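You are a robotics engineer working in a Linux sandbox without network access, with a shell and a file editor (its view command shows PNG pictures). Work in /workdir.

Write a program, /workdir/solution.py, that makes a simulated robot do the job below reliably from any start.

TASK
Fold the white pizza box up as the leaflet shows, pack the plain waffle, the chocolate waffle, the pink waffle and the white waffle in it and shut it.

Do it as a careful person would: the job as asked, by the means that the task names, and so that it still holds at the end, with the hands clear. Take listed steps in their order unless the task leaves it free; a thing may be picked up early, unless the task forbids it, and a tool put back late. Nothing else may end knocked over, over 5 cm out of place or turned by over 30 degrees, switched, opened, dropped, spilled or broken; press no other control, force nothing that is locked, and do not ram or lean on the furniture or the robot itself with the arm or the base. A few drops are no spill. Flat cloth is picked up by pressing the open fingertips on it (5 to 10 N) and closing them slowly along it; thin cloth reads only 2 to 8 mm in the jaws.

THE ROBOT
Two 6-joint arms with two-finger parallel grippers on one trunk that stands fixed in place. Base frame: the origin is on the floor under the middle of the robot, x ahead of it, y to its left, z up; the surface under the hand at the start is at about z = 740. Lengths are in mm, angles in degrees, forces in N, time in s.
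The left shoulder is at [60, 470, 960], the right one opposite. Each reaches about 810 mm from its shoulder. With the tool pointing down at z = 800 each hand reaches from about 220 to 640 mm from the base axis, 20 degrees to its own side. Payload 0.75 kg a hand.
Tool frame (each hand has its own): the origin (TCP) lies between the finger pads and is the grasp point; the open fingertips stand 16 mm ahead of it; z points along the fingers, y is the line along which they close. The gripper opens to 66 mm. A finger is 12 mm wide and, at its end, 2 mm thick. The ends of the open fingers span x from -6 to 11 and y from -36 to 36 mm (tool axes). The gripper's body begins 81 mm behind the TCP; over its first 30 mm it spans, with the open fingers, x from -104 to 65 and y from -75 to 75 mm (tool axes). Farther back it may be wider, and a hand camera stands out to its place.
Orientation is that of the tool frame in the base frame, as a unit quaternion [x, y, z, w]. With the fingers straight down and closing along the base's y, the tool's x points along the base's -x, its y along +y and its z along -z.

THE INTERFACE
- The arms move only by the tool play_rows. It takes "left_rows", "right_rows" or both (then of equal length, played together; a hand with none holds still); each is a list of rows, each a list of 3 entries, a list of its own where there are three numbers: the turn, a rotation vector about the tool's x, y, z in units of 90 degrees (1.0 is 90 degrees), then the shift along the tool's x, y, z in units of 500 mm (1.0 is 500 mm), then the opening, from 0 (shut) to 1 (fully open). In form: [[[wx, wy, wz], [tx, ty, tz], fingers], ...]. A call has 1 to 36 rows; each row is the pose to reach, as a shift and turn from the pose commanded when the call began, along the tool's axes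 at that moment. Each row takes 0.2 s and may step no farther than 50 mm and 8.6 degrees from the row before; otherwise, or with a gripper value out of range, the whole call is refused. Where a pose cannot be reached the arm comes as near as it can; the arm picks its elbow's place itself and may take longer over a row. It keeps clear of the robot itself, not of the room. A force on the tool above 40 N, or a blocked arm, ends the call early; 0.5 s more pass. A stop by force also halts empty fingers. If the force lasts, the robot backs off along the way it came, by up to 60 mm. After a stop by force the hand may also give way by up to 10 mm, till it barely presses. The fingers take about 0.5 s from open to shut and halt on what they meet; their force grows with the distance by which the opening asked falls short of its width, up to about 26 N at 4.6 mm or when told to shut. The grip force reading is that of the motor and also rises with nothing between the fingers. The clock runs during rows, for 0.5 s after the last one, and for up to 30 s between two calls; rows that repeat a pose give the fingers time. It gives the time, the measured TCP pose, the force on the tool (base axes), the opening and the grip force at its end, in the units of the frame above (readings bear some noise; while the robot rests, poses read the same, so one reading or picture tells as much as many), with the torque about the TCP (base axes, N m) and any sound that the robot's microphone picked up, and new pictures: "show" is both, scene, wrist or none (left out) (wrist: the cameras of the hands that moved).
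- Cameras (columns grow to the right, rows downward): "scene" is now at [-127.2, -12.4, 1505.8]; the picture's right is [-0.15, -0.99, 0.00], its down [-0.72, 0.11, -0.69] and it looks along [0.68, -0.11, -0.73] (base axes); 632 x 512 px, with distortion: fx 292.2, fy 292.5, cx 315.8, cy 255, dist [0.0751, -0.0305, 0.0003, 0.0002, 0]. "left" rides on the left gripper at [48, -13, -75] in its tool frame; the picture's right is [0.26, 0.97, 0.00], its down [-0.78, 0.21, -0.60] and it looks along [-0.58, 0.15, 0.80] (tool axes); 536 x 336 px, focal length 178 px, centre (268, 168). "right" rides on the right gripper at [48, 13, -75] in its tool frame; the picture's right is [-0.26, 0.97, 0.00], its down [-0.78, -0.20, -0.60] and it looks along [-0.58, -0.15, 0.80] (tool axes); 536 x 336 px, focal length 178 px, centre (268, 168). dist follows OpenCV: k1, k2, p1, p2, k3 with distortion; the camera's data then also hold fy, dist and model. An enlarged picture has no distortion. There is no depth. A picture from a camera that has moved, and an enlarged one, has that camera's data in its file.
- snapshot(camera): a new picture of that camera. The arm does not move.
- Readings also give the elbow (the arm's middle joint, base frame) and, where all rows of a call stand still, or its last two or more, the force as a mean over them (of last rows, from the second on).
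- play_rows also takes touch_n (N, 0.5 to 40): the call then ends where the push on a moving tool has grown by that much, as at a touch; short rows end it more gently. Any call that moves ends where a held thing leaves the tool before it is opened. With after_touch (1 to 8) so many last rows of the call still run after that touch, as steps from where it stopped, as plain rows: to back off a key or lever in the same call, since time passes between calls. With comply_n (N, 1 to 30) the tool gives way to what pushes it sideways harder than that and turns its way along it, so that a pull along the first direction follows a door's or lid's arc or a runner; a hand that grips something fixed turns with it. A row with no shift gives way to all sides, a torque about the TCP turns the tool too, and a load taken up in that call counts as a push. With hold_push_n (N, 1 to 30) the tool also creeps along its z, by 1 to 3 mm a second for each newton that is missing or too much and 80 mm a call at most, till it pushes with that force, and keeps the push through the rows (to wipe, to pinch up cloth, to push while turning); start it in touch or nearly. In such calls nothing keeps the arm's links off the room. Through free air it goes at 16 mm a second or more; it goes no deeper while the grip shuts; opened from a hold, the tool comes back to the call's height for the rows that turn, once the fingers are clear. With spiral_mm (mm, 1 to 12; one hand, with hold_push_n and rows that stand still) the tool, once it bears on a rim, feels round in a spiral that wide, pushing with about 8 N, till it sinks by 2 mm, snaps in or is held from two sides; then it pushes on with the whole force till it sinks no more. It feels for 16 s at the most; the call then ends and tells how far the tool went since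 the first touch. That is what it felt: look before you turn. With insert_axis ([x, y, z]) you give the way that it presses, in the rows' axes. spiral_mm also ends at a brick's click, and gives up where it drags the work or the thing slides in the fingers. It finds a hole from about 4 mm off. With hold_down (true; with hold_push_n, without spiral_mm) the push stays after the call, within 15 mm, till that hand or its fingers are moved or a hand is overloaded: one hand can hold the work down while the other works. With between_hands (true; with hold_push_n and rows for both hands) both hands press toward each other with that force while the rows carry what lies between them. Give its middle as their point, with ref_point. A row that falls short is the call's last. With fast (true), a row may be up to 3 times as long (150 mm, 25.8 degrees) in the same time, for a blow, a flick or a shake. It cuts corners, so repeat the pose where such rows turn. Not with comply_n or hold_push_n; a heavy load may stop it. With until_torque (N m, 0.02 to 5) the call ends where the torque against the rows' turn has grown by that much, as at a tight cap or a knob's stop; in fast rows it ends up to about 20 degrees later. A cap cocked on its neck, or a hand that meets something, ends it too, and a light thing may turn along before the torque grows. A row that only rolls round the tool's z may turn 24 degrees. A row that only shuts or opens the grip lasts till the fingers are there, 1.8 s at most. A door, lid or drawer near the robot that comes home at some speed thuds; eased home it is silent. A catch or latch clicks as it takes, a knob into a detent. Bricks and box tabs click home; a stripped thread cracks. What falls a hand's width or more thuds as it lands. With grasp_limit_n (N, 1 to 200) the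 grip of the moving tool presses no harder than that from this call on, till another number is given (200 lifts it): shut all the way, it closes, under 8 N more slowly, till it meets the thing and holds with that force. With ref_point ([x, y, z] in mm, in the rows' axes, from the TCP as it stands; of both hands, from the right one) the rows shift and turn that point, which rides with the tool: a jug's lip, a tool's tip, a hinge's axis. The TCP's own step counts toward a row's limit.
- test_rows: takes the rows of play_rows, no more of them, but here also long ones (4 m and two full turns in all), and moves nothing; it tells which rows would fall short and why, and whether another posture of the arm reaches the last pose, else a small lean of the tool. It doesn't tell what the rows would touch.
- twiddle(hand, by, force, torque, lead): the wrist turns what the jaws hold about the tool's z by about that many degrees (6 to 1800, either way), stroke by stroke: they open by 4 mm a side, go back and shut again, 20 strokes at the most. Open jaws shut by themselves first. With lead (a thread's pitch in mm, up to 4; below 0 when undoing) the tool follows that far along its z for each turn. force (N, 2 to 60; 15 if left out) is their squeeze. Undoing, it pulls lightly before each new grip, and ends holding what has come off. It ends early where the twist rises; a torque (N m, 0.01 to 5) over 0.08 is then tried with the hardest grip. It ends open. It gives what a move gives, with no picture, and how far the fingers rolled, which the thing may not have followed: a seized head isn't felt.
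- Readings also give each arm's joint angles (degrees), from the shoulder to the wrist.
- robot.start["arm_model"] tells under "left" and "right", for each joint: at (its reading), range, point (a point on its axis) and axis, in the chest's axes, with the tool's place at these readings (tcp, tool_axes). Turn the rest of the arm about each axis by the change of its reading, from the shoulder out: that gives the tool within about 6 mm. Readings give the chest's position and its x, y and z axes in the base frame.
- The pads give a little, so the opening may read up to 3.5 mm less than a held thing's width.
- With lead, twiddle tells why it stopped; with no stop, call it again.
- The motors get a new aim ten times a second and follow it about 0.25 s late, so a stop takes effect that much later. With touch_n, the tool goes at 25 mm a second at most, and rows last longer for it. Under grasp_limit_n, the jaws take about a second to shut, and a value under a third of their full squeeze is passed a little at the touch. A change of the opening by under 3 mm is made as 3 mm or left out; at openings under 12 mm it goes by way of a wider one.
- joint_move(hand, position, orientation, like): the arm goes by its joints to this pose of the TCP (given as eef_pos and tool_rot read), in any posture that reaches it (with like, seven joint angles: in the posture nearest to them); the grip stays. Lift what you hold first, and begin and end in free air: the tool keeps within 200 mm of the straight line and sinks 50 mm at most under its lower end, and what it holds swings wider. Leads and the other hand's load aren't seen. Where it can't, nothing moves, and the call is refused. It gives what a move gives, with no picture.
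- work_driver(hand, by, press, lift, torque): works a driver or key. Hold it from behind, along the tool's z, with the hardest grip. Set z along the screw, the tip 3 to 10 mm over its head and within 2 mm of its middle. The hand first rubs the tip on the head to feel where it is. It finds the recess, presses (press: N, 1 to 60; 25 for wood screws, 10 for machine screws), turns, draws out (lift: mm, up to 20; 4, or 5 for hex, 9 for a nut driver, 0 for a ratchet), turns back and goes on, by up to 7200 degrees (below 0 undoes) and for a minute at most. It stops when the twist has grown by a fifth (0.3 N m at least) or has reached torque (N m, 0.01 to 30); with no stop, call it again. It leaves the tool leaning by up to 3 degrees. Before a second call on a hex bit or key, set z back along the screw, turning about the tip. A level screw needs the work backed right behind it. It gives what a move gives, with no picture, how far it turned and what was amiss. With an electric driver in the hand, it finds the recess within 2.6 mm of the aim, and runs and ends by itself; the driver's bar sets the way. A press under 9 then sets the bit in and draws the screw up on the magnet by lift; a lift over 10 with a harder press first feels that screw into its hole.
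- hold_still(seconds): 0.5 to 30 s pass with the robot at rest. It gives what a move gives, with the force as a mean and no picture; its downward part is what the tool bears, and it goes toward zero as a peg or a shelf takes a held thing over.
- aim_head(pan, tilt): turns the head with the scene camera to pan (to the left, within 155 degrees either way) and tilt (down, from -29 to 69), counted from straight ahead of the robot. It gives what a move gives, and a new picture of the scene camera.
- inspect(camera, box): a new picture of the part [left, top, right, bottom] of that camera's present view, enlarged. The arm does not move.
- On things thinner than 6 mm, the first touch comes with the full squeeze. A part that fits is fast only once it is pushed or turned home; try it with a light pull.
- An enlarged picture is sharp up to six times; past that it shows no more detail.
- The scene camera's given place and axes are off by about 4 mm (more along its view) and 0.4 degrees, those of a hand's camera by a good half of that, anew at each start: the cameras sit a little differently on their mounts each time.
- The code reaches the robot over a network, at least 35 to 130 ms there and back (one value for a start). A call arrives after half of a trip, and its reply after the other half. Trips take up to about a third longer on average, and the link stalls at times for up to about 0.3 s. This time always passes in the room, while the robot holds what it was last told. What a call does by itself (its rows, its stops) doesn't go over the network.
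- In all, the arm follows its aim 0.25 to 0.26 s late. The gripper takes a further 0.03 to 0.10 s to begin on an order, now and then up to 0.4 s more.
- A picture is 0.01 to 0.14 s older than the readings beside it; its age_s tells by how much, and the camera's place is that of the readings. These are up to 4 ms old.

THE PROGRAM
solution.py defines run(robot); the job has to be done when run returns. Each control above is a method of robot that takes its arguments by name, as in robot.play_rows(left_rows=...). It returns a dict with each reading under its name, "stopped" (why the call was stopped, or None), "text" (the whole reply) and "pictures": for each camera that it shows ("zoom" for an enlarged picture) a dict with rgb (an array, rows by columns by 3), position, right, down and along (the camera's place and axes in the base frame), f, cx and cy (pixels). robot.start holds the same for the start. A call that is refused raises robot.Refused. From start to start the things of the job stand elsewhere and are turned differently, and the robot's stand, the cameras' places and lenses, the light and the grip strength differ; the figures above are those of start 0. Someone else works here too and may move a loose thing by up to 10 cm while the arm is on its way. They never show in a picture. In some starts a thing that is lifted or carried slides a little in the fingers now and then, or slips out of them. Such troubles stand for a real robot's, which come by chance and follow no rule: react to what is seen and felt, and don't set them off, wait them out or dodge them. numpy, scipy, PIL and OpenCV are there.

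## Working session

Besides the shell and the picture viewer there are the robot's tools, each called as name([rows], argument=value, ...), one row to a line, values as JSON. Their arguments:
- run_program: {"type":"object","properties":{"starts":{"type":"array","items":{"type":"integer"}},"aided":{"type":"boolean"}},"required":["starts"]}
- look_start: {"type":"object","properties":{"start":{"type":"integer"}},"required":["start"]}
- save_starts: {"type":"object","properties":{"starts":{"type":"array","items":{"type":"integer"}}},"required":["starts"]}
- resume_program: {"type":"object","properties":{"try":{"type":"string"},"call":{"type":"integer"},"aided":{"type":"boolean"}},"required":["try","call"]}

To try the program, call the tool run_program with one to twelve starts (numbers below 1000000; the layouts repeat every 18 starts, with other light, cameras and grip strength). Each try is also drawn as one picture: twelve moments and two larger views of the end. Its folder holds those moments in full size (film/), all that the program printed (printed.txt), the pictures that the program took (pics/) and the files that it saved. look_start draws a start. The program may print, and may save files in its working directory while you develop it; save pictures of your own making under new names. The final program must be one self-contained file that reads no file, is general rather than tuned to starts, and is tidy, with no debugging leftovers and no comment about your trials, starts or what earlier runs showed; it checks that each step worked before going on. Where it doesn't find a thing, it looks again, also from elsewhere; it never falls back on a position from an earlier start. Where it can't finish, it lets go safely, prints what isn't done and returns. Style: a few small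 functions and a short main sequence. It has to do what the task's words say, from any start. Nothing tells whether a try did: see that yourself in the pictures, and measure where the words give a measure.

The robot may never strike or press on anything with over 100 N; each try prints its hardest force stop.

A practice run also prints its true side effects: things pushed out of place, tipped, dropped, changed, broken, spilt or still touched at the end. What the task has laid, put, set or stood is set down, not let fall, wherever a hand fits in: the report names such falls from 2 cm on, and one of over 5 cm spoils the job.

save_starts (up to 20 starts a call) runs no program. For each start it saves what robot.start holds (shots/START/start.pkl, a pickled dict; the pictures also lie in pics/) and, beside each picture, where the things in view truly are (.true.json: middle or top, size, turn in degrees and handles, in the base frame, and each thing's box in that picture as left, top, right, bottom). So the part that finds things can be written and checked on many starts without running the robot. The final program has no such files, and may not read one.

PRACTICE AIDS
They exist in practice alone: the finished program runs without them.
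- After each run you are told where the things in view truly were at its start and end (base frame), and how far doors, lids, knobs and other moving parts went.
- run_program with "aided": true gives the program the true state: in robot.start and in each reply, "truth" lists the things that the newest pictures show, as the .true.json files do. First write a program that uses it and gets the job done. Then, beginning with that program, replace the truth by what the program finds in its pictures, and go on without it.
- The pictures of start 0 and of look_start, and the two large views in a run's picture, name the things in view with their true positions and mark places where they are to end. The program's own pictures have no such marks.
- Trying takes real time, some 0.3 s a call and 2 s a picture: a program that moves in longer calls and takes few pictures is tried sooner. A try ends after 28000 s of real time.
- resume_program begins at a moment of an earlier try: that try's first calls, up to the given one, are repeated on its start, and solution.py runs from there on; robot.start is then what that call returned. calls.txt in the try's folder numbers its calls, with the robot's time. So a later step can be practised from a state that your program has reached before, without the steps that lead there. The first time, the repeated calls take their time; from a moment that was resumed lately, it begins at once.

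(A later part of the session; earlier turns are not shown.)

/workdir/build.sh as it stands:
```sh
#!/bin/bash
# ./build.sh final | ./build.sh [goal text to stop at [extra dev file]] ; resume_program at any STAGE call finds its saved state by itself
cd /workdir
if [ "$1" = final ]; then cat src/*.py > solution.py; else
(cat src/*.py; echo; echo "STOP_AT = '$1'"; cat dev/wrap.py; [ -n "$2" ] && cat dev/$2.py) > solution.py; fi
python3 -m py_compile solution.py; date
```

```bash
cd /workdir; cat src/02_*.py src/05_*.py src/06_*.py
```

```text
# ---------------------------------------------------------------- cameras

class View:
    """A picture with its camera."""

    def __init__(self, picture):
        self.rgb = picture["rgb"]
        self.place = vec(*picture["position"])
        self.axes = np.column_stack([picture[k] for k in ("right", "down", "along")])
        self.focal = vec(picture["f"], picture.get("fy", picture["f"]))
        self.centre = vec(picture["cx"], picture["cy"])
        self.bend = (0, 0) if picture.get("dist") is None else picture["dist"][:2]
        self.size = vec(*self.rgb.shape[1::-1])
        self.light = gaussian_filter(np.log(self.rgb[..., 2] + 15.0), 0.7)
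        self.paleness = self.light - 0.6 * gaussian_filter(np.log(self.rgb[..., 0] + 15.0), 0.7)

    def seen_from(self, place, axes):
        other = copy.copy(self)
        other.place, other.axes = place, axes
        return other

    def nudged(self, by):
        return self.seen_from(self.place + by[:3], spin(by[3:]) @ self.axes)

    def pixel(self, points):
        d = (points - self.place) @ self.axes
        xy = d[..., :2] / np.maximum(d[..., 2:], 1)
        r2 = (xy ** 2).sum(-1, keepdims=True)
        return xy * (1 + self.bend[0] * r2 + self.bend[1] * r2 ** 2) * self.focal + self.centre

    def shows(self, pixels, margin=3):
        return ((pixels > margin) & (pixels < self.size - 1 - margin)).all(-1)

    def from_above(self, xs, ys, z):
        """The picture laid out on the level plane at height z, rows along xs and columns along ys."""
        grid = np.stack(np.broadcast_arrays(xs[:, None], ys[None], z), -1)
        return cv2.remap(self.rgb, self.pixel(grid).astype(np.float32), None, cv2.INTER_LINEAR)

    def normals(self, points, along, outward):
        """Where points of edges lie in the picture, and the way across each edge there."""
        at = self.pixel(points)
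        tangent = unit(self.pixel(points + 0.5 * along) - at + 1e-9)
        across = tangent[:, ::-1] * [1, -1]
        side = np.sign(((self.pixel(points + 0.5 * outward) - at) * across).sum(1, keepdims=True))
        return at, across * side

    def edges(self, at, across, reach, image=None):
        """The nearby places where the picture falls from light to dark, and which of them were found."""
        steps = np.linspace(-reach, reach, 33)
        line = at[:, None] + across[:, None] * steps[:, None]
        image = self.light if image is None else image
        drop = sample(image, line - 0.8 * across[:, None]) - sample(image, line + 0.8 * across[:, None])
        lit = np.exp(sample(self.light, line - 2 * across[:, None]))
        best = (drop * lit ** 1.5).argmax(1)
        each = np.arange(len(at))
        return line[each, best], (drop[each, best] > 0.04) & (best > 0) & (best < 32) & self.shows(at)


def sample(image, pixels):
    return map_coordinates(image, [pixels[..., 1], pixels[..., 0]], order=1, mode="nearest")


def misses(view, points, found, across):
    return ((view.pixel(points) - found) * across).sum(1)




# ---------------------------------------------------------------- the box as hinged panels

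def mirrored(half):
    return half + [(-x, y) for x, y in half[::-1]]


# name: the panel it hangs on, a point of the crease, the way out from the crease, and the corners on the flat blank
PANELS = {
    "floor": (None, (0, 79), (0, -1), mirrored([(106.5, -79), (106.5, 79)])),
    "front": ("floor", (0, -79), (0, -1), mirrored([(108, -129), (108, -79)])),
    "ledge": ("front", (0, -129), (0, -1), mirrored([(104, -135.5), (104, -129)])),
    "liner": ("ledge", (0, -135.5), (0, -1), mirrored([(101.5, -183.5), (104, -135.5)])),
    "back": ("floor", (0, 79), (0, 1), mirrored([(107, 79), (107, 129.3)])),
    "lid": ("back", (0, 129.3), (0, 1), mirrored([(102.4, 129.3), (102.4, 277.2)])),
    "flap": ("lid", (0, 277.2), (0, 1), mirrored([(97.5, 277.2), (86, 317.8)])),
}
for hand, s in (("right ", 1), ("left ", -1)):
    for name, parent, crease, outward, corners in (
            ("side", "floor", (106.5, 0), (1, 0), [(106.5, -75.7), (157, -75.7), (157, 75.7), (106.5, 75.7)]),
            ("front ear", hand + "side", (125, -75.7), (0, -1),
             [(110, -75.7), (110, -135.4), (145, -135.4), (155, -115.4), (155, -75.7)]),
            ("back ear", hand + "side", (125, 75.7), (0, 1), [(110, 75.7), (155, 75.7), (155, 113), (145, 133), (110, 133)]),
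            ("wing", "lid", (102.4, 218), (1, 0),
             [(102.4, 136), (110, 137), (120, 143), (132, 158), (144.5, 182), (144.5, 254), (102.4, 270)])):
        PANELS[hand + name] = (parent, (s * crease[0], crease[1]), (s * outward[0], outward[1]),
                               [(s * x, y) for x, y in corners[::s]])
LOCKED = {"front": 90, "ledge": 80, "liner": 100, "left side": 89, "right side": 89, "left front ear": 88, "right front ear": 88}
LOOSE = [{"front": front, "ledge": ledge, "liner": liner} for front in range(0, 70, 4) for ledge, liner in
         [(0, 0), (0, 10)] + [(10, liner) for liner in range(10, 76, 8)] + [(30, 60), (30, 68), (50, 56), (46, 70)]]


class Box:
    """Where the box stands (x, y, yaw) and how far each panel is folded; the floor's fold is its tilt off the table."""

    def __init__(self, pose, **folds):
        self.pose = vec(*pose)
        self.folds = dict.fromkeys(PANELS, 0.0) | folds

    def frame(self, name="floor"):
        """The turn and shift that take a panel from the flat blank to where it is."""
        if name is None:
            return turn(UP, self.pose[2]), vec(*self.pose[:2], TABLE)
        parent, crease, outward, _ = PANELS[name]
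        (R, t), pivot = self.frame(parent), vec(*crease, CARD / 2)
        fold = turn((outward[1], -outward[0], 0), self.folds[name])
        return R @ fold, t + R @ (pivot - fold @ pivot)

    def point(self, points, name="floor"):
        R, t = self.frame(name)
        return np.asarray(points, float) @ R.T + t

    def way(self, direction, name="floor"):
        return self.frame(name)[0] @ direction

    def crease(self, name, along=0):
        """A point of a panel's crease, the way out along the unfolded panel, and the way that it folds."""
        parent, at, outward, _ = PANELS[name]
        out, up = self.way(vec(*outward, 0), parent), self.way(UP, parent)
        return self.point((*at, CARD / 2), parent) + along * np.cross(out, up), out, up

    def rims(self):
        return np.concatenate([self.point(RIMS[name][0][::3], name) for name in PANELS])

    def folded(self, **folds):
        return Box(self.pose, **self.folds | folds)

    def locked(self):
        return self.folds["ledge"] == LOCKED["ledge"]

    def on_lid(self):
        """The box tipped back until its lid lies flat."""
        return self.folded(floor=self.folds["back"], lid=0)

    def for_work_on(self, name):
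        """The box as it lies when it is pressed down beside a panel."""
        return self.on_lid() if PANELS[name][0] == "lid" else self.folded(floor=0)

    def rests(self):
        """The ways that the box may lie."""
        return [self.folded(floor=0)] + [self.on_lid()] * int(15 < self.folds["back"] < 60)

    def changed(self, names, by):
        """The box shifted and turned by the first three numbers, the named panels folded on by the others."""
        return Box(self.pose + by[:3], **self.folds | {name: self.folds[name] + d for name, d in zip(names, by[3:])})

    def pale(self, eye, rays):
        """Which rays from the eye end on a face of the card, not on a cut edge, in a slot or beside the box."""
        nearest, pale = np.full(len(rays), np.inf), np.zeros(len(rays), bool)
        for name, (normals, bounds, covered) in SOLIDS.items():
            R, t = self.frame(name)
            start, ways = R.T @ (eye - t), rays @ R
            rate = ways @ normals.T + 1e-12
            meet = (bounds - normals @ start) / rate
            entry = np.where(rate < 0, meet, -np.inf)
            depth = entry.max(1)
            hit = (depth < np.where(rate > 0, meet, np.inf).min(1)) & (depth < nearest) & (depth > 0)
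            x, y, _ = (start + depth[:, None] * ways).T
            slot = (name == "floor") & (np.abs(np.abs(x) - 59) < 18) & (np.abs(y + 72.35) < 2.35)
            nearest[hit], pale[hit] = depth[hit], (covered[entry.argmax(1)] & ~slot)[hit]
        return pale


def solid(name):
    """The planes that bound a panel, and which of them are covered with paper."""
    corners = np.array(PANELS[name][3], float)
    sides = np.roll(corners, -1, 0) - corners
    outward = unit(sides[:, ::-1] * (1, -1))
    joined = [any(cv2.pointPolygonTest(np.float32(other[3]), tuple(point), False) > 0 for other in PANELS.values())
              for point in corners + sides / 2 + outward]
    return (np.vstack([np.column_stack([outward, np.zeros(len(corners))]), UP, -UP]),
            np.r_[(outward * corners).sum(1), CARD, 0], np.array(joined + [True, True]))


def both_rims(name):
    """Points on the rims of both faces of a panel, and the directions along the rims."""
    parts = [rim(np.array(PANELS[name][3], float))] + [rim(slot, 3) for slot in SLOTS if name == "floor"]
    points, along, _ = map(np.concatenate, zip(*parts))
    return np.vstack([points, points - CARD * UP]), np.vstack([along, along])


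SOLIDS = {name: solid(name) for name in PANELS}
RIMS = {name: both_rims(name) for name in PANELS}


def outline(view, box, names=PANELS):
    """The rim points where pale card should end in the picture: panel by panel, and their pixels and ways out."""
    owner = np.concatenate([[name] * len(RIMS[name][0]) for name in names])
    flat = np.concatenate([RIMS[name][0] for name in names])
    points = np.concatenate([box.point(RIMS[name][0], name) for name in names])
    along = np.concatenate([RIMS[name][1] @ box.frame(name)[0].T for name in names])
    rays = points - view.place
    aside = np.cross(along, unit(rays))
    before, beyond = (box.pale(view.place, rays + step * unit(aside)) for step in (-0.4, 0.4))
    at, across = view.normals(points, along, np.where(before[:, None], aside, -aside))
    past_robot = view.place[0] + rays[:, 0] / rays[:, 2] * (PLATFORM[1] - view.place[2]) > PLATFORM[0] + 8
    keep = (before != beyond) & view.shows(at) & (np.linalg.norm(aside, axis=1) > 0.3) & past_robot
    return owner[keep], flat[keep], at[keep], across[keep]


def contrast(view, at, across, span=1.5):
    fall = sample(view.paleness, at - span * across) - sample(view.paleness, at + span * across)
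    return np.clip(fall / 0.2, 0, 1)


def placed_on(box, owner, flat):
    points = np.empty_like(flat)
    for name in set(owner):
        points[owner == name] = box.point(flat[owner == name], name)
    return points


def riders(name):
    """A panel and all that hang on it."""
    return [name] + [far for near, panel in PANELS.items() if panel[0] == name for far in riders(near)]


def scan_folds(view, box, guesses, inertia=0):
    """The guess at some folds, the first of them nearest the floor, under which their edges are best seen."""
    def support(guess):
        _, _, at, across = outline(view, box.folded(**guess), riders(next(iter(guess))))
        return (contrast(view, at, across) - 0.3).sum() - inertia * sum(abs(guess[name] - box.folds[name]) for name in guess)
    return max(guesses, key=support)


def scan_pose(view, box, names, shift, yaw):
    """The poses within these bounds at which the edges of these panels are best seen: the wider the bounds, the more."""
    owner, flat, at, across = outline(view, box, names)
    points = (placed_on(box, owner, flat) - (*box.pose[:2], 0))[::3]
    shifts = np.array([(x, y, 0) for x, y in product(np.arange(-shift, shift + 1, 4.0), repeat=2)])
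    turns = np.arange(-yaw, yaw + 0.1, 1.5)

    def support(by):
        moved = points @ turn(UP, by).T + (*box.pose[:2], 0) + shifts[:, None]
        return contrast(view, view.pixel(moved), across[::3] @ turn(UP, by)[:2, :2], 3.5).sum(1)
    changes, scores = np.vstack([shifts + by * UP for by in turns]), np.concatenate([support(by) for by in turns])
    for _ in range(1 + shift // 40):
        best = changes[scores.argmax()]
        scores[(np.abs(changes - best) < (14, 14, 10)).all(1)] = -1
        yield box.pose + best


def fit_box(view, box, names, reaches):
    """The box that best lies on the picture's edges if these panels may move, and the share of its edges seen there."""
    guess = box
    for reach in reaches:
        owner, flat, at, across = outline(view, box)
        found, ok = view.edges(at, across, reach, view.paleness)
        if ok.sum() < 20:
            return box, 0
        so_far = np.array([box.folds[name] - guess.folds[name] for name in names])

        def residuals(by):
            points = placed_on(box.changed(names, by), owner[ok], flat[ok])
            return np.r_[misses(view, points, found[ok], across[ok]), (by[3:] + so_far) / 6]
        fit = least_squares(residuals, np.zeros(3 + len(names)), loss="soft_l1" if reach > 3 else "cauchy", f_scale=0.6,
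                            max_nfev=8)
        box = box.changed(names, fit.x)
    return box, (np.abs(fit.fun[:ok.sum()]) < 1.2).sum() / len(at)


def recognised(view, box, guesses):
    """The box as the picture shows it, from a rough pose on, and the share of its edges that agree."""
    seen, _ = fit_box(view, box, (), (5, 3))
    if box.folds["floor"]:
        seen.folds |= scan_folds(view, seen, [{"floor": angle, "back": angle} for angle in range(16, 60, 2)])
    if guesses:
        seen.folds |= scan_folds(view, seen, guesses)
    settled = ["ledge", "lid", *(LOCKED if seen.locked() else ())]    # these change only with a guess
    bent = [name for name, (parent, *_) in PANELS.items()
            if name not in settled and (abs(seen.folds[name]) > 3 or seen.folds.get(parent, 0) > 20)]
    for name in bent:
        span = 30 if "ear" in name and seen.folds[name] < 30 else 15
        seen.folds |= scan_folds(view, seen, [{name: seen.folds[name] + by} for by in range(-span, span + 1, 3)], 0.15)
    return fit_box(view, seen, bent, (2.5, 2))


def best_of(*sightings):
    return max(sightings, key=lambda seen: seen[1])


def sighting(rig, box, guesses, shift, yaw):
    """The best reading of a new picture, with the box within these bounds of its last pose."""
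    view = rig.zoom(np.vstack([each.rims() for each in box.rests() + [box.folded(**guess) for guess in guesses]]), 12 + shift / 2)
    doubtful = riders(next(iter(guesses[0]))) if guesses and shift > 16 else ()
    steady = [name for name in PANELS if name not in doubtful]
    return best_of(*(recognised(view, Box(pose, **rest.folds), guesses)
                     for rest in box.rests() for pose in scan_pose(view, rest, steady, shift, yaw)))


def look(rig, box, guesses=()):
    """Brings the box up to date from a picture; the guesses are for panels that have just been moved."""
    park(rig)
    seen, share = sighting(rig, box, guesses, 16, 6)
    if share < 0.75:
        seen, share = best_of((seen, share), sighting(rig, seen, guesses, 8, 3))
    for viewpoint in VIEWPOINTS:
        if share < (0.5 if seen.folds["lid"] > 80 else 0.6):    # a shut box has many of its edges in shadow
            rig.face(*viewpoint)
            seen, share = best_of((seen, share), sighting(rig, sighting(rig, box, guesses, 140, 36)[0], guesses, 8, 3))
    if share < 0.72 and seen.locked() and seen.folds["back"] < 80:    # the tabs may have left their slots
        loose, more = sighting(rig, seen, LOOSE, 16, 6)
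        if more > max(0.77, share + 0.1):
            seen, share = loose, more
    if share < 0.5:
        raise Trouble("the box cannot be made out")
    box.pose, box.folds = seen.pose, seen.folds
    rig.ceiling = max(rest.rims()[:, 2].max() for rest in box.rests()) + 25


# ---------------------------------------------------------------- measuring the robot against the blank

VIEWPOINTS = [(0.0, 55.0), (-18.0, 48.0), (18.0, 62.0)]
SIGHTS = [(-110, 120, 10, 0, 0), (110, 110, 25, 20, 45), (0, 150, 15, -30, -50),
          (-60, 100, 30, 35, -80), (70, 100, 25, -35, 80), (20, 130, 5, 0, 20)]
LIKELY_ERROR = np.r_[[3.0] * 6, [8.0] * 3, [0.4] * 3, [2.5] * 3, [0.3] * 3]


def park(rig):
    for arm in rig.arms:
        place = vec(290, -400 * arm.side, 1010)
        if np.linalg.norm(arm.aim[0] - place) > 1:
            rig.jump(arm, place, leaning(15 * arm.side, 10))


def fingers_in(view):
    """Where the dark fingers hide the picture of a hand's camera."""
    dark = (cv2.GaussianBlur(view.rgb, (0, 0), 1).max(2) < 0.42 * np.percentile(view.rgb, 90)).astype(np.uint8)
    dark[:100] = 0
    return cv2.dilate(cv2.morphologyEx(dark, cv2.MORPH_OPEN, np.ones((7, 7))), np.ones((13, 13)))


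def sighted_rim(view, pose, span):
    """The blank's edges as found by a camera that may be turned by `span` from its given axes."""
    edge, hidden = rim_at(pose), fingers_in(view)
    at, across = view.normals(*edge)
    near = view.shows(at, -20)
    rays = (edge[0][near] - view.place) @ view.axes
    grid = np.stack(np.meshgrid(*[np.arange(-span, span + 0.1)] * 3), -1).reshape(-1, 3)
    turned = rays @ spin(grid)
    at = turned[..., :2] / np.maximum(turned[..., 2:], 1) * view.focal + view.centre
    light = gaussian_filter(view.light, 1.3)
    drop = np.clip(sample(light, at - 2.5 * across[near]) - sample(light, at + 2.5 * across[near]), -0.3, 0.3)
    nudge = np.r_[0, 0, 0, view.axes @ grid[(drop * view.shows(at) * (sample(hidden, at) == 0)).sum(1).argmax()]]
    for reach in (7, 4, 2.5, 2):
        at, across = view.nudged(nudge).normals(*edge)
        found, ok = view.edges(at, across, reach)
        ok &= sample(hidden, at) == 0
        seen = edge[0][ok], found[ok], across[ok]
        fit = least_squares(lambda n: np.r_[misses(view.nudged(n), *seen), n * ([0.03] * 3 + [0.1] * 3)], nudge,
                            loss="cauchy", f_scale=max(0.4, reach / 5))
        nudge = fit.x
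    return seen, (np.abs(fit.fun) < 0.8).sum()


def fit_arm(arm, sights):
    """Sets the arm's error to what best explains its pictures; gives the share of edge points that agree."""
    def residuals(error, scale):
        off = np.concatenate([misses(arm.camera(view, q, error), *seen) for view, q, seen in sights])
        return np.r_[np.sign(off) * scale * np.sqrt(np.log1p((off / scale) ** 2)), 0.5 * error / LIKELY_ERROR]
    for scale in (3, 0.5):
        fit = least_squares(residuals, arm.error, x_scale=LIKELY_ERROR, args=(scale,), max_nfev=30)
        arm.error = fit.x
    return np.mean(np.abs(fit.fun) < 0.56)


def show_blank(rig, arm, pose, aside, height, lean, swing, roll):
    """A picture of the blank from the hand's camera, and the motor angles that go with it."""
    p = placed(pose, (0, 66, height)) + (-70, aside - 40 * arm.side, 0)
    R = leaning(bearing(p - arm.shoulder) + swing, lean, roll)
    while arm.joints(p, R) is None or arm.joints(p, R)[2] < 50:
        p[:2] += 20 * unit(arm.shoulder - p)[:2]
    rig.jump(arm, p, R)
    rig.call("hold_still", seconds=0.5)
    return rig.glance(arm), arm.q


def calibrate(arm, pose, shots):
    """Tells whether one error of the arm explains all its pictures of the blank."""
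    for span in (7, 4, 1):
        matches = [(view, q, *sighted_rim(arm.camera(view, q), pose, span)) for view, q in shots]
        sights = [match[:3] for match in matches if match[3] > 60]
        if len(sights) < 4:
            return False
        agreement = fit_arm(arm, sights)
    return agreement > 0.75


def fit_head(view, pose):
    """The blank's pose and the camera's nudge that best explain a picture, and the share of the outline that agrees."""
    best = np.r_[pose, np.zeros(6)]
    for reach in (5, 3, 2):
        at, across = view.nudged(best[3:]).normals(*rim_at(best[:3]))
        found, ok = view.edges(at, across, reach)
        fit = least_squares(lambda v: np.r_[misses(view.nudged(v[3:]), placed(v[:3], BLANK_RIM[0][ok]), found[ok], across[ok]),
                                            v[3:] * ([0.25] * 3 + [3] * 3)], best, loss="cauchy", f_scale=reach / 5)
        best = fit.x
    return best[:3], best[3:], (np.abs(fit.fun[:-6]) < 1.2).sum() / len(at)


def survey(rig):
    """Finds the flat blank, and corrects the scene camera by the blank's known size."""
    for viewpoint in VIEWPOINTS:
        rig.face(*viewpoint)
        pose = fit_rim(rig.scene, rough_blank(rig.scene), (3, 2))
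        view = rig.zoom(rim_at(pose)[0])
        pose, nudge, share = fit_head(view, fit_rim(view, pose, (8, 4, 2)))
        if share > 0.6:
            rig.head_error = nudge.reshape(2, 3) @ rig.scene.axes
            return Box(pose)
    raise Trouble("the flat box cannot be found")


def set_up(rig):
    """Finds the box and measures both arms against it, again if it was moved meanwhile."""
    park(rig)
    box = survey(rig)
    rig.white = np.median(rig.scene.from_above(*(c + np.arange(-40.0, 40) for c in box.pose[:2]), TABLE + CARD), (0, 1))
    look(rig, box)
    for arm in rig.arms:
        for varied in (1, -1, 0.6, -0.6):
            before, arm.error = box.pose, np.zeros(18)
            shots = [show_blank(rig, arm, before, aside * varied, *rest) for aside, *rest in SIGHTS]
            look(rig, box)
            if np.abs(box.pose - before).max() < 1.5 and calibrate(arm, before, shots):
                break
        else:
            raise Trouble(f"the {arm.name} arm cannot be measured")
    return box
```

```bash
cd /workdir; ./build.sh; cp -r src src_083
```

```text
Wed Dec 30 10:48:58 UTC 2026
```

run_program(starts=[176,123,127,133,124,125,126,128,129,130,131,132])

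```text
start 176: the program ran to its end; ended at 1515 s after 753 calls; force stops 0; side effects: none; picture: runs/083_start176/film.png
truly, at the start (base frame, mm): white pizza box middle [383.0, 198.0, 741.0], turned -173.0 degrees; plain waffle middle [764.0, -264.0, 760.0], turned 96.0 degrees; white pizza box inside top [384.0, 196.0, 743.0], turned -173.0 degrees; chocolate waffle middle [680.0, -268.0, 760.0], turned 89.0 degrees; pink waffle middle [596.0, -273.0, 760.0], turned 95.0 degrees; white waffle middle [512.0, -277.0, 760.0], turned 91.0 degrees; white pizza box right back ear middle [266.0, 79.0, 741.0], turned to 0.0 degrees (shut 90.0, open 0.0); power valve middle [400.0, -403.0, 792.0], turned -90.0 degrees; small valve middle [310.0, -395.0, 778.0], turned -90.0 degrees; white pizza box right side middle [253.0, 182.0, 741.0], turned to 0.0 degrees (shut 90.0, open 0.0); power valve middle [465.0, -403.0, 792.0], turned -90.0 degrees; white pizza box right lid wing middle [289.0, -22.0, 741.0], turned to 0.0 degrees (shut 90.0, open 0.0); white pizza box back wall middle [396.0, 94.0, 741.0], turned to -0.0 degrees (shut 90.0, open 0.0); small valve middle [310.0, -445.0, 778.0], turned -90.0 degrees; white pizza box lid flap middle [420.0, -98.0, 741.0], turned to 0.0 degrees (shut 90.0, open 0.0); white pizza box lid middle [409.0, -4.0, 741.0], turned to 0.0 degrees (shut 90.0, open 0.0)
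truly, at the end (base frame, mm): white pizza box middle [382.0, -63.0, 741.0], turned 0.0 degrees; plain waffle middle [333.0, -91.0, 753.0], turned 0.0 degrees; white pizza box inside top [382.0, -61.0, 743.0], turned 0.0 degrees; chocolate waffle middle [421.0, -24.0, 753.0], turned 180.0 degrees; pink waffle middle [334.0, -25.0, 753.0], turned 0.0 degrees; white waffle middle [424.0, -88.0, 753.0], turned 0.0 degrees; small valve middle [310.0, -395.0, 778.0], turned -90.0 degrees; small valve middle [310.0, -445.0, 778.0], turned -90.0 degrees; power valve middle [400.0, -403.0, 792.0], turned -90.0 degrees; small valve middle [310.0, -495.0, 778.0], turned -90.0 degrees; ball castor middle [332.0, 418.0, 753.0], turned -90.0 degrees; wheel unit middle [332.0, 486.0, 769.0], turned -90.0 degrees; small valve middle [400.0, -468.0, 778.0], turned -90.0 degrees; small valve block middle [310.0, -445.0, 748.0], turned -90.0 degrees; power valve middle [465.0, -403.0, 792.0], turned -90.0 degrees; rectifier valve middle [465.0, -468.0, 792.0], turned -90.0 degrees
truly, parts that move: white pizza box right back ear turns from 90 (shut) to 0 (open) degrees: 0 at the start, -26.7 to 157.1 on the way, 89.6 at the end; white pizza box right side turns from 90 (shut) to 0 (open) degrees: 0 at the start, 0 to 145.8 on the way, 90.1 at the end; white pizza box right lid wing turns from 90 (shut) to 0 (open) degrees: 0 at the start, 0 to 172 on the way, 98.8 at the end; white pizza box back wall turns from 90 (shut) to 0 (open) degrees: -0 at the start, -0.5 to 90.5 on the way, 89.7 at the end; white pizza box lid flap turns from 90 (shut) to 0 (open) degrees: 0 at the start, 0 to 124.6 on the way, 89.1 at the end; white pizza box lid turns from 90 (shut) to 0 (open) degrees: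 0 at the start, -0.9 to 91.1 on the way, 91.1 at the end; white pizza box inner wall turns from 90 (shut) to 0 (open) degrees: -0 at the start, -0.1 to 108.9 on the way, 98.1 at the end; white pizza box wall top turns from 90 (shut) to 0 (open) degrees: -0 at the start, -0 to 96.7 on the way, 81 at the end
END t=1513 calls=753 retries=['get left side off x2', 'get right side off x2', 'get right wing off x2', 'get left wing off x2', 'get flap off table x2', 'pack all waffles x7']

start 123: the program ran to its end; ended at 1361 s after 690 calls; force stops 0; side effects: none; picture: runs/083_start123/film.png
truly, at the start (base frame, mm): white pizza box middle [444.0, 21.0, 741.0], turned -24.0 degrees; plain waffle middle [582.0, -276.0, 760.0], turned 94.0 degrees; white pizza box inside top [445.0, 23.0, 743.0], turned -24.0 degrees; chocolate waffle middle [498.0, -277.0, 760.0], turned 87.0 degrees; pink waffle middle [414.0, -278.0, 760.0], turned 93.0 degrees; white waffle middle [330.0, -280.0, 760.0], turned 89.0 degrees; power valve middle [400.0, -403.0, 792.0], turned -90.0 degrees; power valve middle [465.0, -403.0, 792.0], turned -90.0 degrees; small valve middle [310.0, -395.0, 778.0], turned -90.0 degrees; rectifier valve middle [465.0, -468.0, 792.0], turned -90.0 degrees; small valve middle [400.0, -468.0, 778.0], turned -90.0 degrees; power valve middle [530.0, -403.0, 792.0], turned -90.0 degrees; small valve middle [310.0, -445.0, 778.0], turned -90.0 degrees; valve block middle [465.0, -435.0, 748.0], turned -90.0 degrees; power valve middle [530.0, -468.0, 792.0], turned -90.0 degrees; waffle board middle [456.0, -278.0, 745.0], turned 91.0 degrees
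truly, at the end (base frame, mm): white pizza box middle [383.0, -69.0, 741.0], turned 0.0 degrees; plain waffle middle [431.0, -29.0, 753.0], turned 0.0 degrees; chocolate waffle middle [341.0, -29.0, 753.0], turned -1.0 degrees; pink waffle middle [431.0, -93.0, 753.0], turned 0.0 degrees; small valve middle [310.0, -395.0, 778.0], turned -90.0 degrees; small valve middle [310.0, -445.0, 778.0], turned -90.0 degrees; power valve middle [400.0, -403.0, 792.0], turned -90.0 degrees; small valve middle [310.0, -495.0, 778.0], turned -90.0 degrees; small valve block middle [310.0, -445.0, 748.0], turned -90.0 degrees; small valve middle [400.0, -468.0, 778.0], turned -90.0 degrees; ball castor middle [332.0, 418.0, 753.0], turned -90.0 degrees; wheel unit middle [332.0, 486.0, 769.0], turned -90.0 degrees; power valve middle [465.0, -403.0, 792.0], turned -90.0 degrees; rectifier valve middle [465.0, -468.0, 792.0], turned -90.0 degrees; wheel unit middle [332.0, 556.0, 769.0], turned -90.0 degrees; side brush middle [446.0, 439.0, 747.0], turned -90.0 degrees
truly, parts that move: white pizza box front wall turns from 90 (shut) to 0 (open) degrees: -0 at the start, -0.1 to 90.9 on the way, 89.5 at the end; white pizza box left side turns from 90 (shut) to 0 (open) degrees: 0 at the start, 0 to 148.8 on the way, 89.9 at the end; white pizza box wall top turns from 90 (shut) to 0 (open) degrees: -0 at the start, -0 to 97.1 on the way, 83.3 at the end; white pizza box left front ear turns from 90 (shut) to 0 (open) degrees: -0 at the start, -37 to 156.7 on the way, 89.6 at the end; white pizza box inner wall turns from 90 (shut) to 0 (open) degrees: -0 at the start, -0.1 to 109.5 on the way, 95.9 at the end; white pizza box back wall turns from 90 (shut) to 0 (open) degrees: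 -0 at the start, -0.4 to 90.5 on the way, 87.6 at the end; white pizza box left back ear turns from 90 (shut) to 0 (open) degrees: 0 at the start, -36.9 to 158.3 on the way, 89.5 at the end; white pizza box right side turns from 90 (shut) to 0 (open) degrees: 0 at the start, 0 to 146.5 on the way, 89.5 at the end
END t=1357 calls=690 retries=['get left side off x2', 'get right side off x2', 'get left wing off x2', 'get right wing off x2', 'get flap off table x2', 'pack all waffles x5']

start 127: the program ran to its end; ended at 1337 s after 683 calls; force stops 1, the hardest at 40 N; side effects: none; picture: runs/083_start127/film.png
truly, at the start (base frame, mm): white pizza box middle [396.0, 40.0, 741.0], turned 22.0 degrees; plain waffle middle [419.0, -281.0, 760.0], turned -82.0 degrees; white pizza box inside top [395.0, 41.0, 743.0], turned 22.0 degrees; chocolate waffle middle [503.0, -274.0, 760.0], turned -89.0 degrees; pink waffle middle [587.0, -268.0, 760.0], turned -83.0 degrees; white waffle middle [670.0, -261.0, 760.0], turned -87.0 degrees; white pizza box left side middle [273.0, -9.0, 741.0], turned to 0.0 degrees (shut 90.0, open 0.0); power valve middle [400.0, -403.0, 792.0], turned -90.0 degrees; white pizza box front wall middle [434.0, -57.0, 741.0], turned to -0.0 degrees (shut 90.0, open 0.0); white pizza box left front ear middle [312.0, -106.0, 741.0], turned to -0.0 degrees (shut 90.0, open 0.0); white pizza box back wall middle [357.0, 137.0, 741.0], turned to -0.0 degrees (shut 90.0, open 0.0); small valve middle [310.0, -395.0, 778.0], turned -90.0 degrees; white pizza box wall top middle [445.0, -84.0, 741.0], turned to -0.0 degrees (shut 90.0, open 0.0); white pizza box left back ear middle [235.0, 88.0, 741.0],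 turned to 0.0 degrees (shut 90.0, open 0.0); power valve middle [465.0, -403.0, 792.0], turned -90.0 degrees; white pizza box inner wall middle [455.0, -110.0, 741.0], turned to -0.0 degrees (shut 90.0, open 0.0)
truly, at the end (base frame, mm): white pizza box middle [375.0, -78.0, 741.0], turned -2.0 degrees; plain waffle middle [420.0, -43.0, 753.0], turned -1.0 degrees; white pizza box inside top [375.0, -76.0, 743.0], turned -2.0 degrees; chocolate waffle middle [331.0, -37.0, 753.0], turned 178.0 degrees; pink waffle middle [417.0, -106.0, 753.0], turned 179.0 degrees; white waffle middle [330.0, -105.0, 753.0], turned 178.0 degrees; small valve middle [310.0, -395.0, 778.0], turned -90.0 degrees; small valve middle [310.0, -445.0, 778.0], turned -90.0 degrees; power valve middle [400.0, -403.0, 792.0], turned -90.0 degrees; small valve middle [310.0, -495.0, 778.0], turned -90.0 degrees; ball castor middle [332.0, 418.0, 753.0], turned -90.0 degrees; small valve block middle [310.0, -445.0, 748.0], turned -90.0 degrees; small valve middle [400.0, -468.0, 778.0], turned -90.0 degrees; wheel unit middle [332.0, 486.0, 769.0], turned -90.0 degrees; power valve middle [465.0, -403.0, 792.0], turned -90.0 degrees; rectifier valve middle [465.0, -468.0, 792.0], turned -90.0 degrees
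truly, parts that move: white pizza box left side turns from 90 (shut) to 0 (open) degrees: 0 at the start, 0 to 152.5 on the way, 89.9 at the end; white pizza box front wall turns from 90 (shut) to 0 (open) degrees: -0 at the start, -0.8 to 91.1 on the way, 89.5 at the end; white pizza box left front ear turns from 90 (shut) to 0 (open) degrees: -0 at the start, -51.3 to 158.9 on the way, 89.6 at the end; white pizza box back wall turns from 90 (shut) to 0 (open) degrees: -0 at the start, -0.6 to 90.5 on the way, 87.6 at the end; white pizza box wall top turns from 90 (shut) to 0 (open) degrees: -0 at the start, -0 to 97.3 on the way, 83.5 at the end; white pizza box left back ear turns from 90 (shut) to 0 (open) degrees: 0 at the start, -51.3 to 162.1 on the way, 89.9 at the end; white pizza box inner wall turns from 90 (shut) to 0 (open) degrees: -0 at the start, -0 to 109.7 on the way, 95.6 at the end; white pizza box lid flap turns from 90 (shut) to 0 (open) degrees: 0 at the start, -0.1 to 127.1 on the way, 87.2 at the end
END t=1333 calls=683 retries=['get right side off x2', 'get left side off x2', 'get liner off table x2', 'get right wing off x2', 'pack all waffles x5']

start 133: the program ran to its end; ended at 1325 s after 678 calls; force stops 0; side effects: none; picture: runs/083_start133/film.png
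truly, at the start (base frame, mm): white pizza box middle [455.0, 11.0, 741.0], turned -16.0 degrees; plain waffle middle [314.0, -262.0, 760.0], turned -106.0 degrees; white pizza box inside top [455.0, 13.0, 743.0], turned -16.0 degrees; chocolate waffle middle [394.0, -289.0, 760.0], turned -113.0 degrees; pink waffle middle [473.0, -317.0, 760.0], turned -107.0 degrees; white waffle middle [553.0, -344.0, 760.0], turned -111.0 degrees; power valve middle [350.0, -453.0, 792.0], turned -90.0 degrees; power valve middle [415.0, -453.0, 792.0], turned -90.0 degrees; white pizza box left side middle [328.0, 48.0, 741.0], turned to 0.0 degrees (shut 90.0, open 0.0); small valve middle [260.0, -445.0, 778.0], turned -90.0 degrees; power valve middle [480.0, -453.0, 792.0], turned -90.0 degrees; rectifier valve middle [415.0, -518.0, 792.0], turned -90.0 degrees; small valve middle [350.0, -518.0, 778.0], turned -90.0 degrees; white pizza box left back ear middle [358.0, 147.0, 741.0], turned to 0.0 degrees (shut 90.0, open 0.0); small valve middle [260.0, -495.0, 778.0], turned -90.0 degrees; white pizza box left front ear middle [299.0, -53.0, 741.0], turned to -0.0 degrees (shut 90.0, open 0.0)
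truly, at the end (base frame, mm): white pizza box middle [382.0, -66.0, 741.0], turned -2.0 degrees; plain waffle middle [431.0, -28.0, 753.0], turned -3.0 degrees; chocolate waffle middle [342.0, -25.0, 753.0], turned 178.0 degrees; pink waffle middle [425.0, -91.0, 753.0], turned 178.0 degrees; white waffle middle [336.0, -88.0, 753.0], turned 178.0 degrees; power valve middle [350.0, -453.0, 792.0], turned -90.0 degrees; small valve middle [260.0, -445.0, 778.0], turned -90.0 degrees; wheel unit middle [282.0, 436.0, 769.0], turned -90.0 degrees; small valve middle [260.0, -495.0, 778.0], turned -90.0 degrees; power valve middle [415.0, -453.0, 792.0], turned -90.0 degrees; ball castor middle [282.0, 368.0, 753.0], turned -90.0 degrees; wheel unit middle [282.0, 506.0, 769.0], turned -90.0 degrees; small valve middle [350.0, -518.0, 778.0], turned -90.0 degrees; side brush middle [396.0, 389.0, 747.0], turned -90.0 degrees; small valve middle [260.0, -545.0, 778.0], turned -90.0 degrees; rectifier valve middle [415.0, -518.0, 792.0], turned -90.0 degrees
truly, parts that move: white pizza box left side turns from 90 (shut) to 0 (open) degrees: 0 at the start, 0 to 150.5 on the way, 90.2 at the end; white pizza box left back ear turns from 90 (shut) to 0 (open) degrees: 0 at the start, -43.7 to 162.7 on the way, 89.5 at the end; white pizza box left front ear turns from 90 (shut) to 0 (open) degrees: -0 at the start, -43.8 to 158.3 on the way, 89.6 at the end; white pizza box front wall turns from 90 (shut) to 0 (open) degrees: -0 at the start, -0.3 to 91.1 on the way, 89.5 at the end; white pizza box wall top turns from 90 (shut) to 0 (open) degrees: -0 at the start, -0 to 97.4 on the way, 83.1 at the end; white pizza box back wall turns from 90 (shut) to 0 (open)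 degrees: -0 at the start, -0.4 to 90.5 on the way, 87.5 at the end; white pizza box inner wall turns from 90 (shut) to 0 (open) degrees: -0 at the start, -0.1 to 109.1 on the way, 96 at the end; white pizza box right side turns from 90 (shut) to 0 (open) degrees: 0 at the start, 0 to 146.8 on the way, 89.4 at the end
END t=1321 calls=678 retries=['get left side off x2', 'get right side off x2', 'get left wing off x2', 'get right wing off x2', 'get flap off table x2', 'pack all waffles x4']

start 124: the program ran to its end; ended at 1377 s after 706 calls; force stops 1, the hardest at 40 N; side effects: none; picture: runs/083_start124/film.png
truly, at the start (base frame, mm): white pizza box middle [408.0, 100.0, 741.0], turned 178.0 degrees; plain waffle middle [346.0, -307.0, 760.0], turned -92.0 degrees; white pizza box inside top [408.0, 98.0, 743.0], turned 178.0 degrees; chocolate waffle middle [430.0, -314.0, 760.0], turned -99.0 degrees; pink waffle middle [513.0, -322.0, 760.0], turned -93.0 degrees; white waffle middle [597.0, -330.0, 760.0], turned -97.0 degrees; white pizza box back wall middle [404.0, -4.0, 741.0], turned to -0.0 degrees (shut 90.0, open 0.0); white pizza box right back ear middle [273.0, 2.0, 741.0], turned to 0.0 degrees (shut 90.0, open 0.0); white pizza box right side middle [277.0, 105.0, 741.0], turned to 0.0 degrees (shut 90.0, open 0.0); white pizza box lid middle [400.0, -103.0, 741.0], turned to 0.0 degrees (shut 90.0, open 0.0); white pizza box right lid wing middle [279.0, -101.0, 741.0], turned to 0.0 degrees (shut 90.0, open 0.0); white pizza box left back ear middle [535.0, -9.0, 741.0], turned to 0.0 degrees (shut 90.0, open 0.0); white pizza box front wall middle [413.0, 204.0, 741.0], turned to -0.0 degrees (shut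 90.0, open 0.0); white pizza box lid flap middle [396.0, -198.0, 741.0], turned to 0.0 degrees (shut 90.0, open 0.0); white pizza box left lid wing middle [521.0, -111.0, 741.0], turned to 0.0 degrees (shut 90.0, open 0.0); white pizza box right front ear middle [281.0, 210.0, 741.0], turned to -0.0 degrees (shut 90.0, open 0.0)
truly, at the end (base frame, mm): white pizza box middle [379.0, -70.0, 741.0], turned -1.0 degrees; plain waffle middle [427.0, -30.0, 753.0], turned 0.0 degrees; white pizza box inside top [379.0, -68.0, 743.0], turned -1.0 degrees; chocolate waffle middle [334.0, -29.0, 753.0], turned 180.0 degrees; pink waffle middle [419.0, -96.0, 753.0], turned 180.0 degrees; white waffle middle [332.0, -95.0, 753.0], turned 179.0 degrees; power valve middle [350.0, -453.0, 792.0], turned -90.0 degrees; small valve middle [260.0, -445.0, 778.0], turned -90.0 degrees; wheel unit middle [282.0, 436.0, 769.0], turned -90.0 degrees; small valve middle [260.0, -495.0, 778.0], turned -90.0 degrees; power valve middle [415.0, -453.0, 792.0], turned -90.0 degrees; ball castor middle [282.0, 368.0, 753.0], turned -90.0 degrees; small valve middle [350.0, -518.0, 778.0], turned -90.0 degrees; wheel unit middle [282.0, 506.0, 769.0], turned -90.0 degrees; small valve middle [260.0, -545.0, 778.0], turned -90.0 degrees; rectifier valve middle [415.0, -518.0, 792.0], turned -90.0 degrees
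truly, parts that move: white pizza box back wall turns from 90 (shut) to 0 (open) degrees: -0 at the start, -0.3 to 90.5 on the way, 87.6 at the end; white pizza box right back ear turns from 90 (shut) to 0 (open) degrees: 0 at the start, -38.8 to 158.5 on the way, 89.4 at the end; white pizza box right side turns from 90 (shut) to 0 (open) degrees: 0 at the start, 0 to 149.2 on the way, 89.7 at the end; white pizza box lid turns from 90 (shut) to 0 (open) degrees: 0 at the start, -1.3 to 93.1 on the way, 93.1 at the end; white pizza box right lid wing turns from 90 (shut) to 0 (open) degrees: 0 at the start, 0 to 172 on the way, 99.3 at the end; white pizza box left back ear turns from 90 (shut) to 0 (open) degrees: 0 at the start, -32.7 to 156.3 on the way, 89.4 at the end; white pizza box front wall turns from 90 (shut) to 0 (open) degrees: -0 at the start, -0.1 to 90.8 on the way, 89.4 at the end; white pizza box lid flap turns from 90 (shut) to 0 (open) degrees: 0 at the start, 0 to 126.7 on the way, 86.6 at the end
END t=1373 calls=706 retries=['get right side off x2', 'get left side off x2', 'get left wing off x2', 'move box x2', 'pack all waffles x4']

start 125: the program ran to its end; ended at 1485 s after 727 calls; force stops 0; side effects: none; picture: runs/083_start125/film.png
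truly, at the start (base frame, mm): white pizza box middle [476.0, 105.0, 741.0], turned -179.0 degrees; plain waffle middle [333.0, -331.0, 760.0], turned -85.0 degrees; white pizza box inside top [476.0, 103.0, 743.0], turned -179.0 degrees; chocolate waffle middle [417.0, -327.0, 760.0], turned -92.0 degrees; pink waffle middle [501.0, -324.0, 760.0], turned -86.0 degrees; white waffle middle [585.0, -321.0, 760.0], turned -90.0 degrees; white pizza box right back ear middle [345.0, 0.0, 741.0], turned to 0.0 degrees (shut 90.0, open 0.0); white pizza box right lid wing middle [357.0, -103.0, 741.0], turned to 0.0 degrees (shut 90.0, open 0.0); white pizza box right side middle [344.0, 104.0, 741.0], turned to 0.0 degrees (shut 90.0, open 0.0); power valve middle [350.0, -453.0, 792.0], turned -90.0 degrees; power valve middle [415.0, -453.0, 792.0], turned -90.0 degrees; waffle board middle [459.0, -326.0, 745.0], turned -88.0 degrees; white pizza box lid flap middle [479.0, -193.0, 741.0], turned to 0.0 degrees (shut 90.0, open 0.0); small valve middle [260.0, -445.0, 778.0], turned -90.0 degrees; white pizza box back wall middle [477.0, 1.0, 741.0], turned to -0.0 degrees (shut 90.0, open 0.0); power valve middle [480.0, -453.0, 792.0], turned -90.0 degrees
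truly, at the end (base frame, mm): white pizza box middle [372.0, -74.0, 741.0], turned -1.0 degrees; chocolate waffle middle [329.0, -35.0, 753.0], turned 179.0 degrees; pink waffle middle [419.0, -101.0, 753.0], turned 180.0 degrees; white waffle middle [324.0, -100.0, 753.0], turned 179.0 degrees; power valve middle [350.0, -453.0, 792.0], turned -90.0 degrees; small valve middle [260.0, -445.0, 778.0], turned -90.0 degrees; small valve middle [260.0, -495.0, 778.0], turned -90.0 degrees; wheel unit middle [282.0, 436.0, 769.0], turned -90.0 degrees; power valve middle [415.0, -453.0, 792.0], turned -90.0 degrees; ball castor middle [282.0, 368.0, 753.0], turned -90.0 degrees; small valve middle [350.0, -518.0, 778.0], turned -90.0 degrees; wheel unit middle [282.0, 506.0, 769.0], turned -90.0 degrees; small valve middle [260.0, -545.0, 778.0], turned -90.0 degrees; small valve block middle [260.0, -495.0, 748.0], turned -90.0 degrees; rectifier valve middle [415.0, -518.0, 792.0], turned -90.0 degrees; side brush middle [396.0, 389.0, 747.0], turned -90.0 degrees
truly, parts that move: white pizza box right back ear turns from 90 (shut) to 0 (open) degrees: 0 at the start, -49.3 to 153.6 on the way, 89.5 at the end; white pizza box right lid wing turns from 90 (shut) to 0 (open) degrees: 0 at the start, 0 to 172 on the way, 99.5 at the end; white pizza box right side turns from 90 (shut) to 0 (open) degrees: 0 at the start, 0 to 152 on the way, 90.4 at the end; white pizza box lid flap turns from 90 (shut) to 0 (open) degrees: 0 at the start, 0 to 125.9 on the way, 86.6 at the end; white pizza box back wall turns from 90 (shut) to 0 (open) degrees: -0 at the start, -1 to 90.5 on the way, 87.5 at the end; white pizza box right front ear turns from 90 (shut) to 0 (open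) degrees: -0 at the start, -49.4 to 161.3 on the way, 89.6 at the end; white pizza box inner wall turns from 90 (shut) to 0 (open) degrees: -0 at the start, -0.9 to 109.6 on the way, 91.2 at the end; white pizza box lid turns from 90 (shut) to 0 (open) degrees: 0 at the start, -1.1 to 93.2 on the way, 93.2 at the end
END t=1481 calls=727 retries=['get right side off x2', 'get left side off x2', 'get liner off table x2', 'get right wing off x2', 'get left wing off x2', 'pack all waffles x4']

start 126: the program ran to its end; ended at 1434 s after 721 calls; force stops 0; side effects: none; picture: runs/083_start126/film.png
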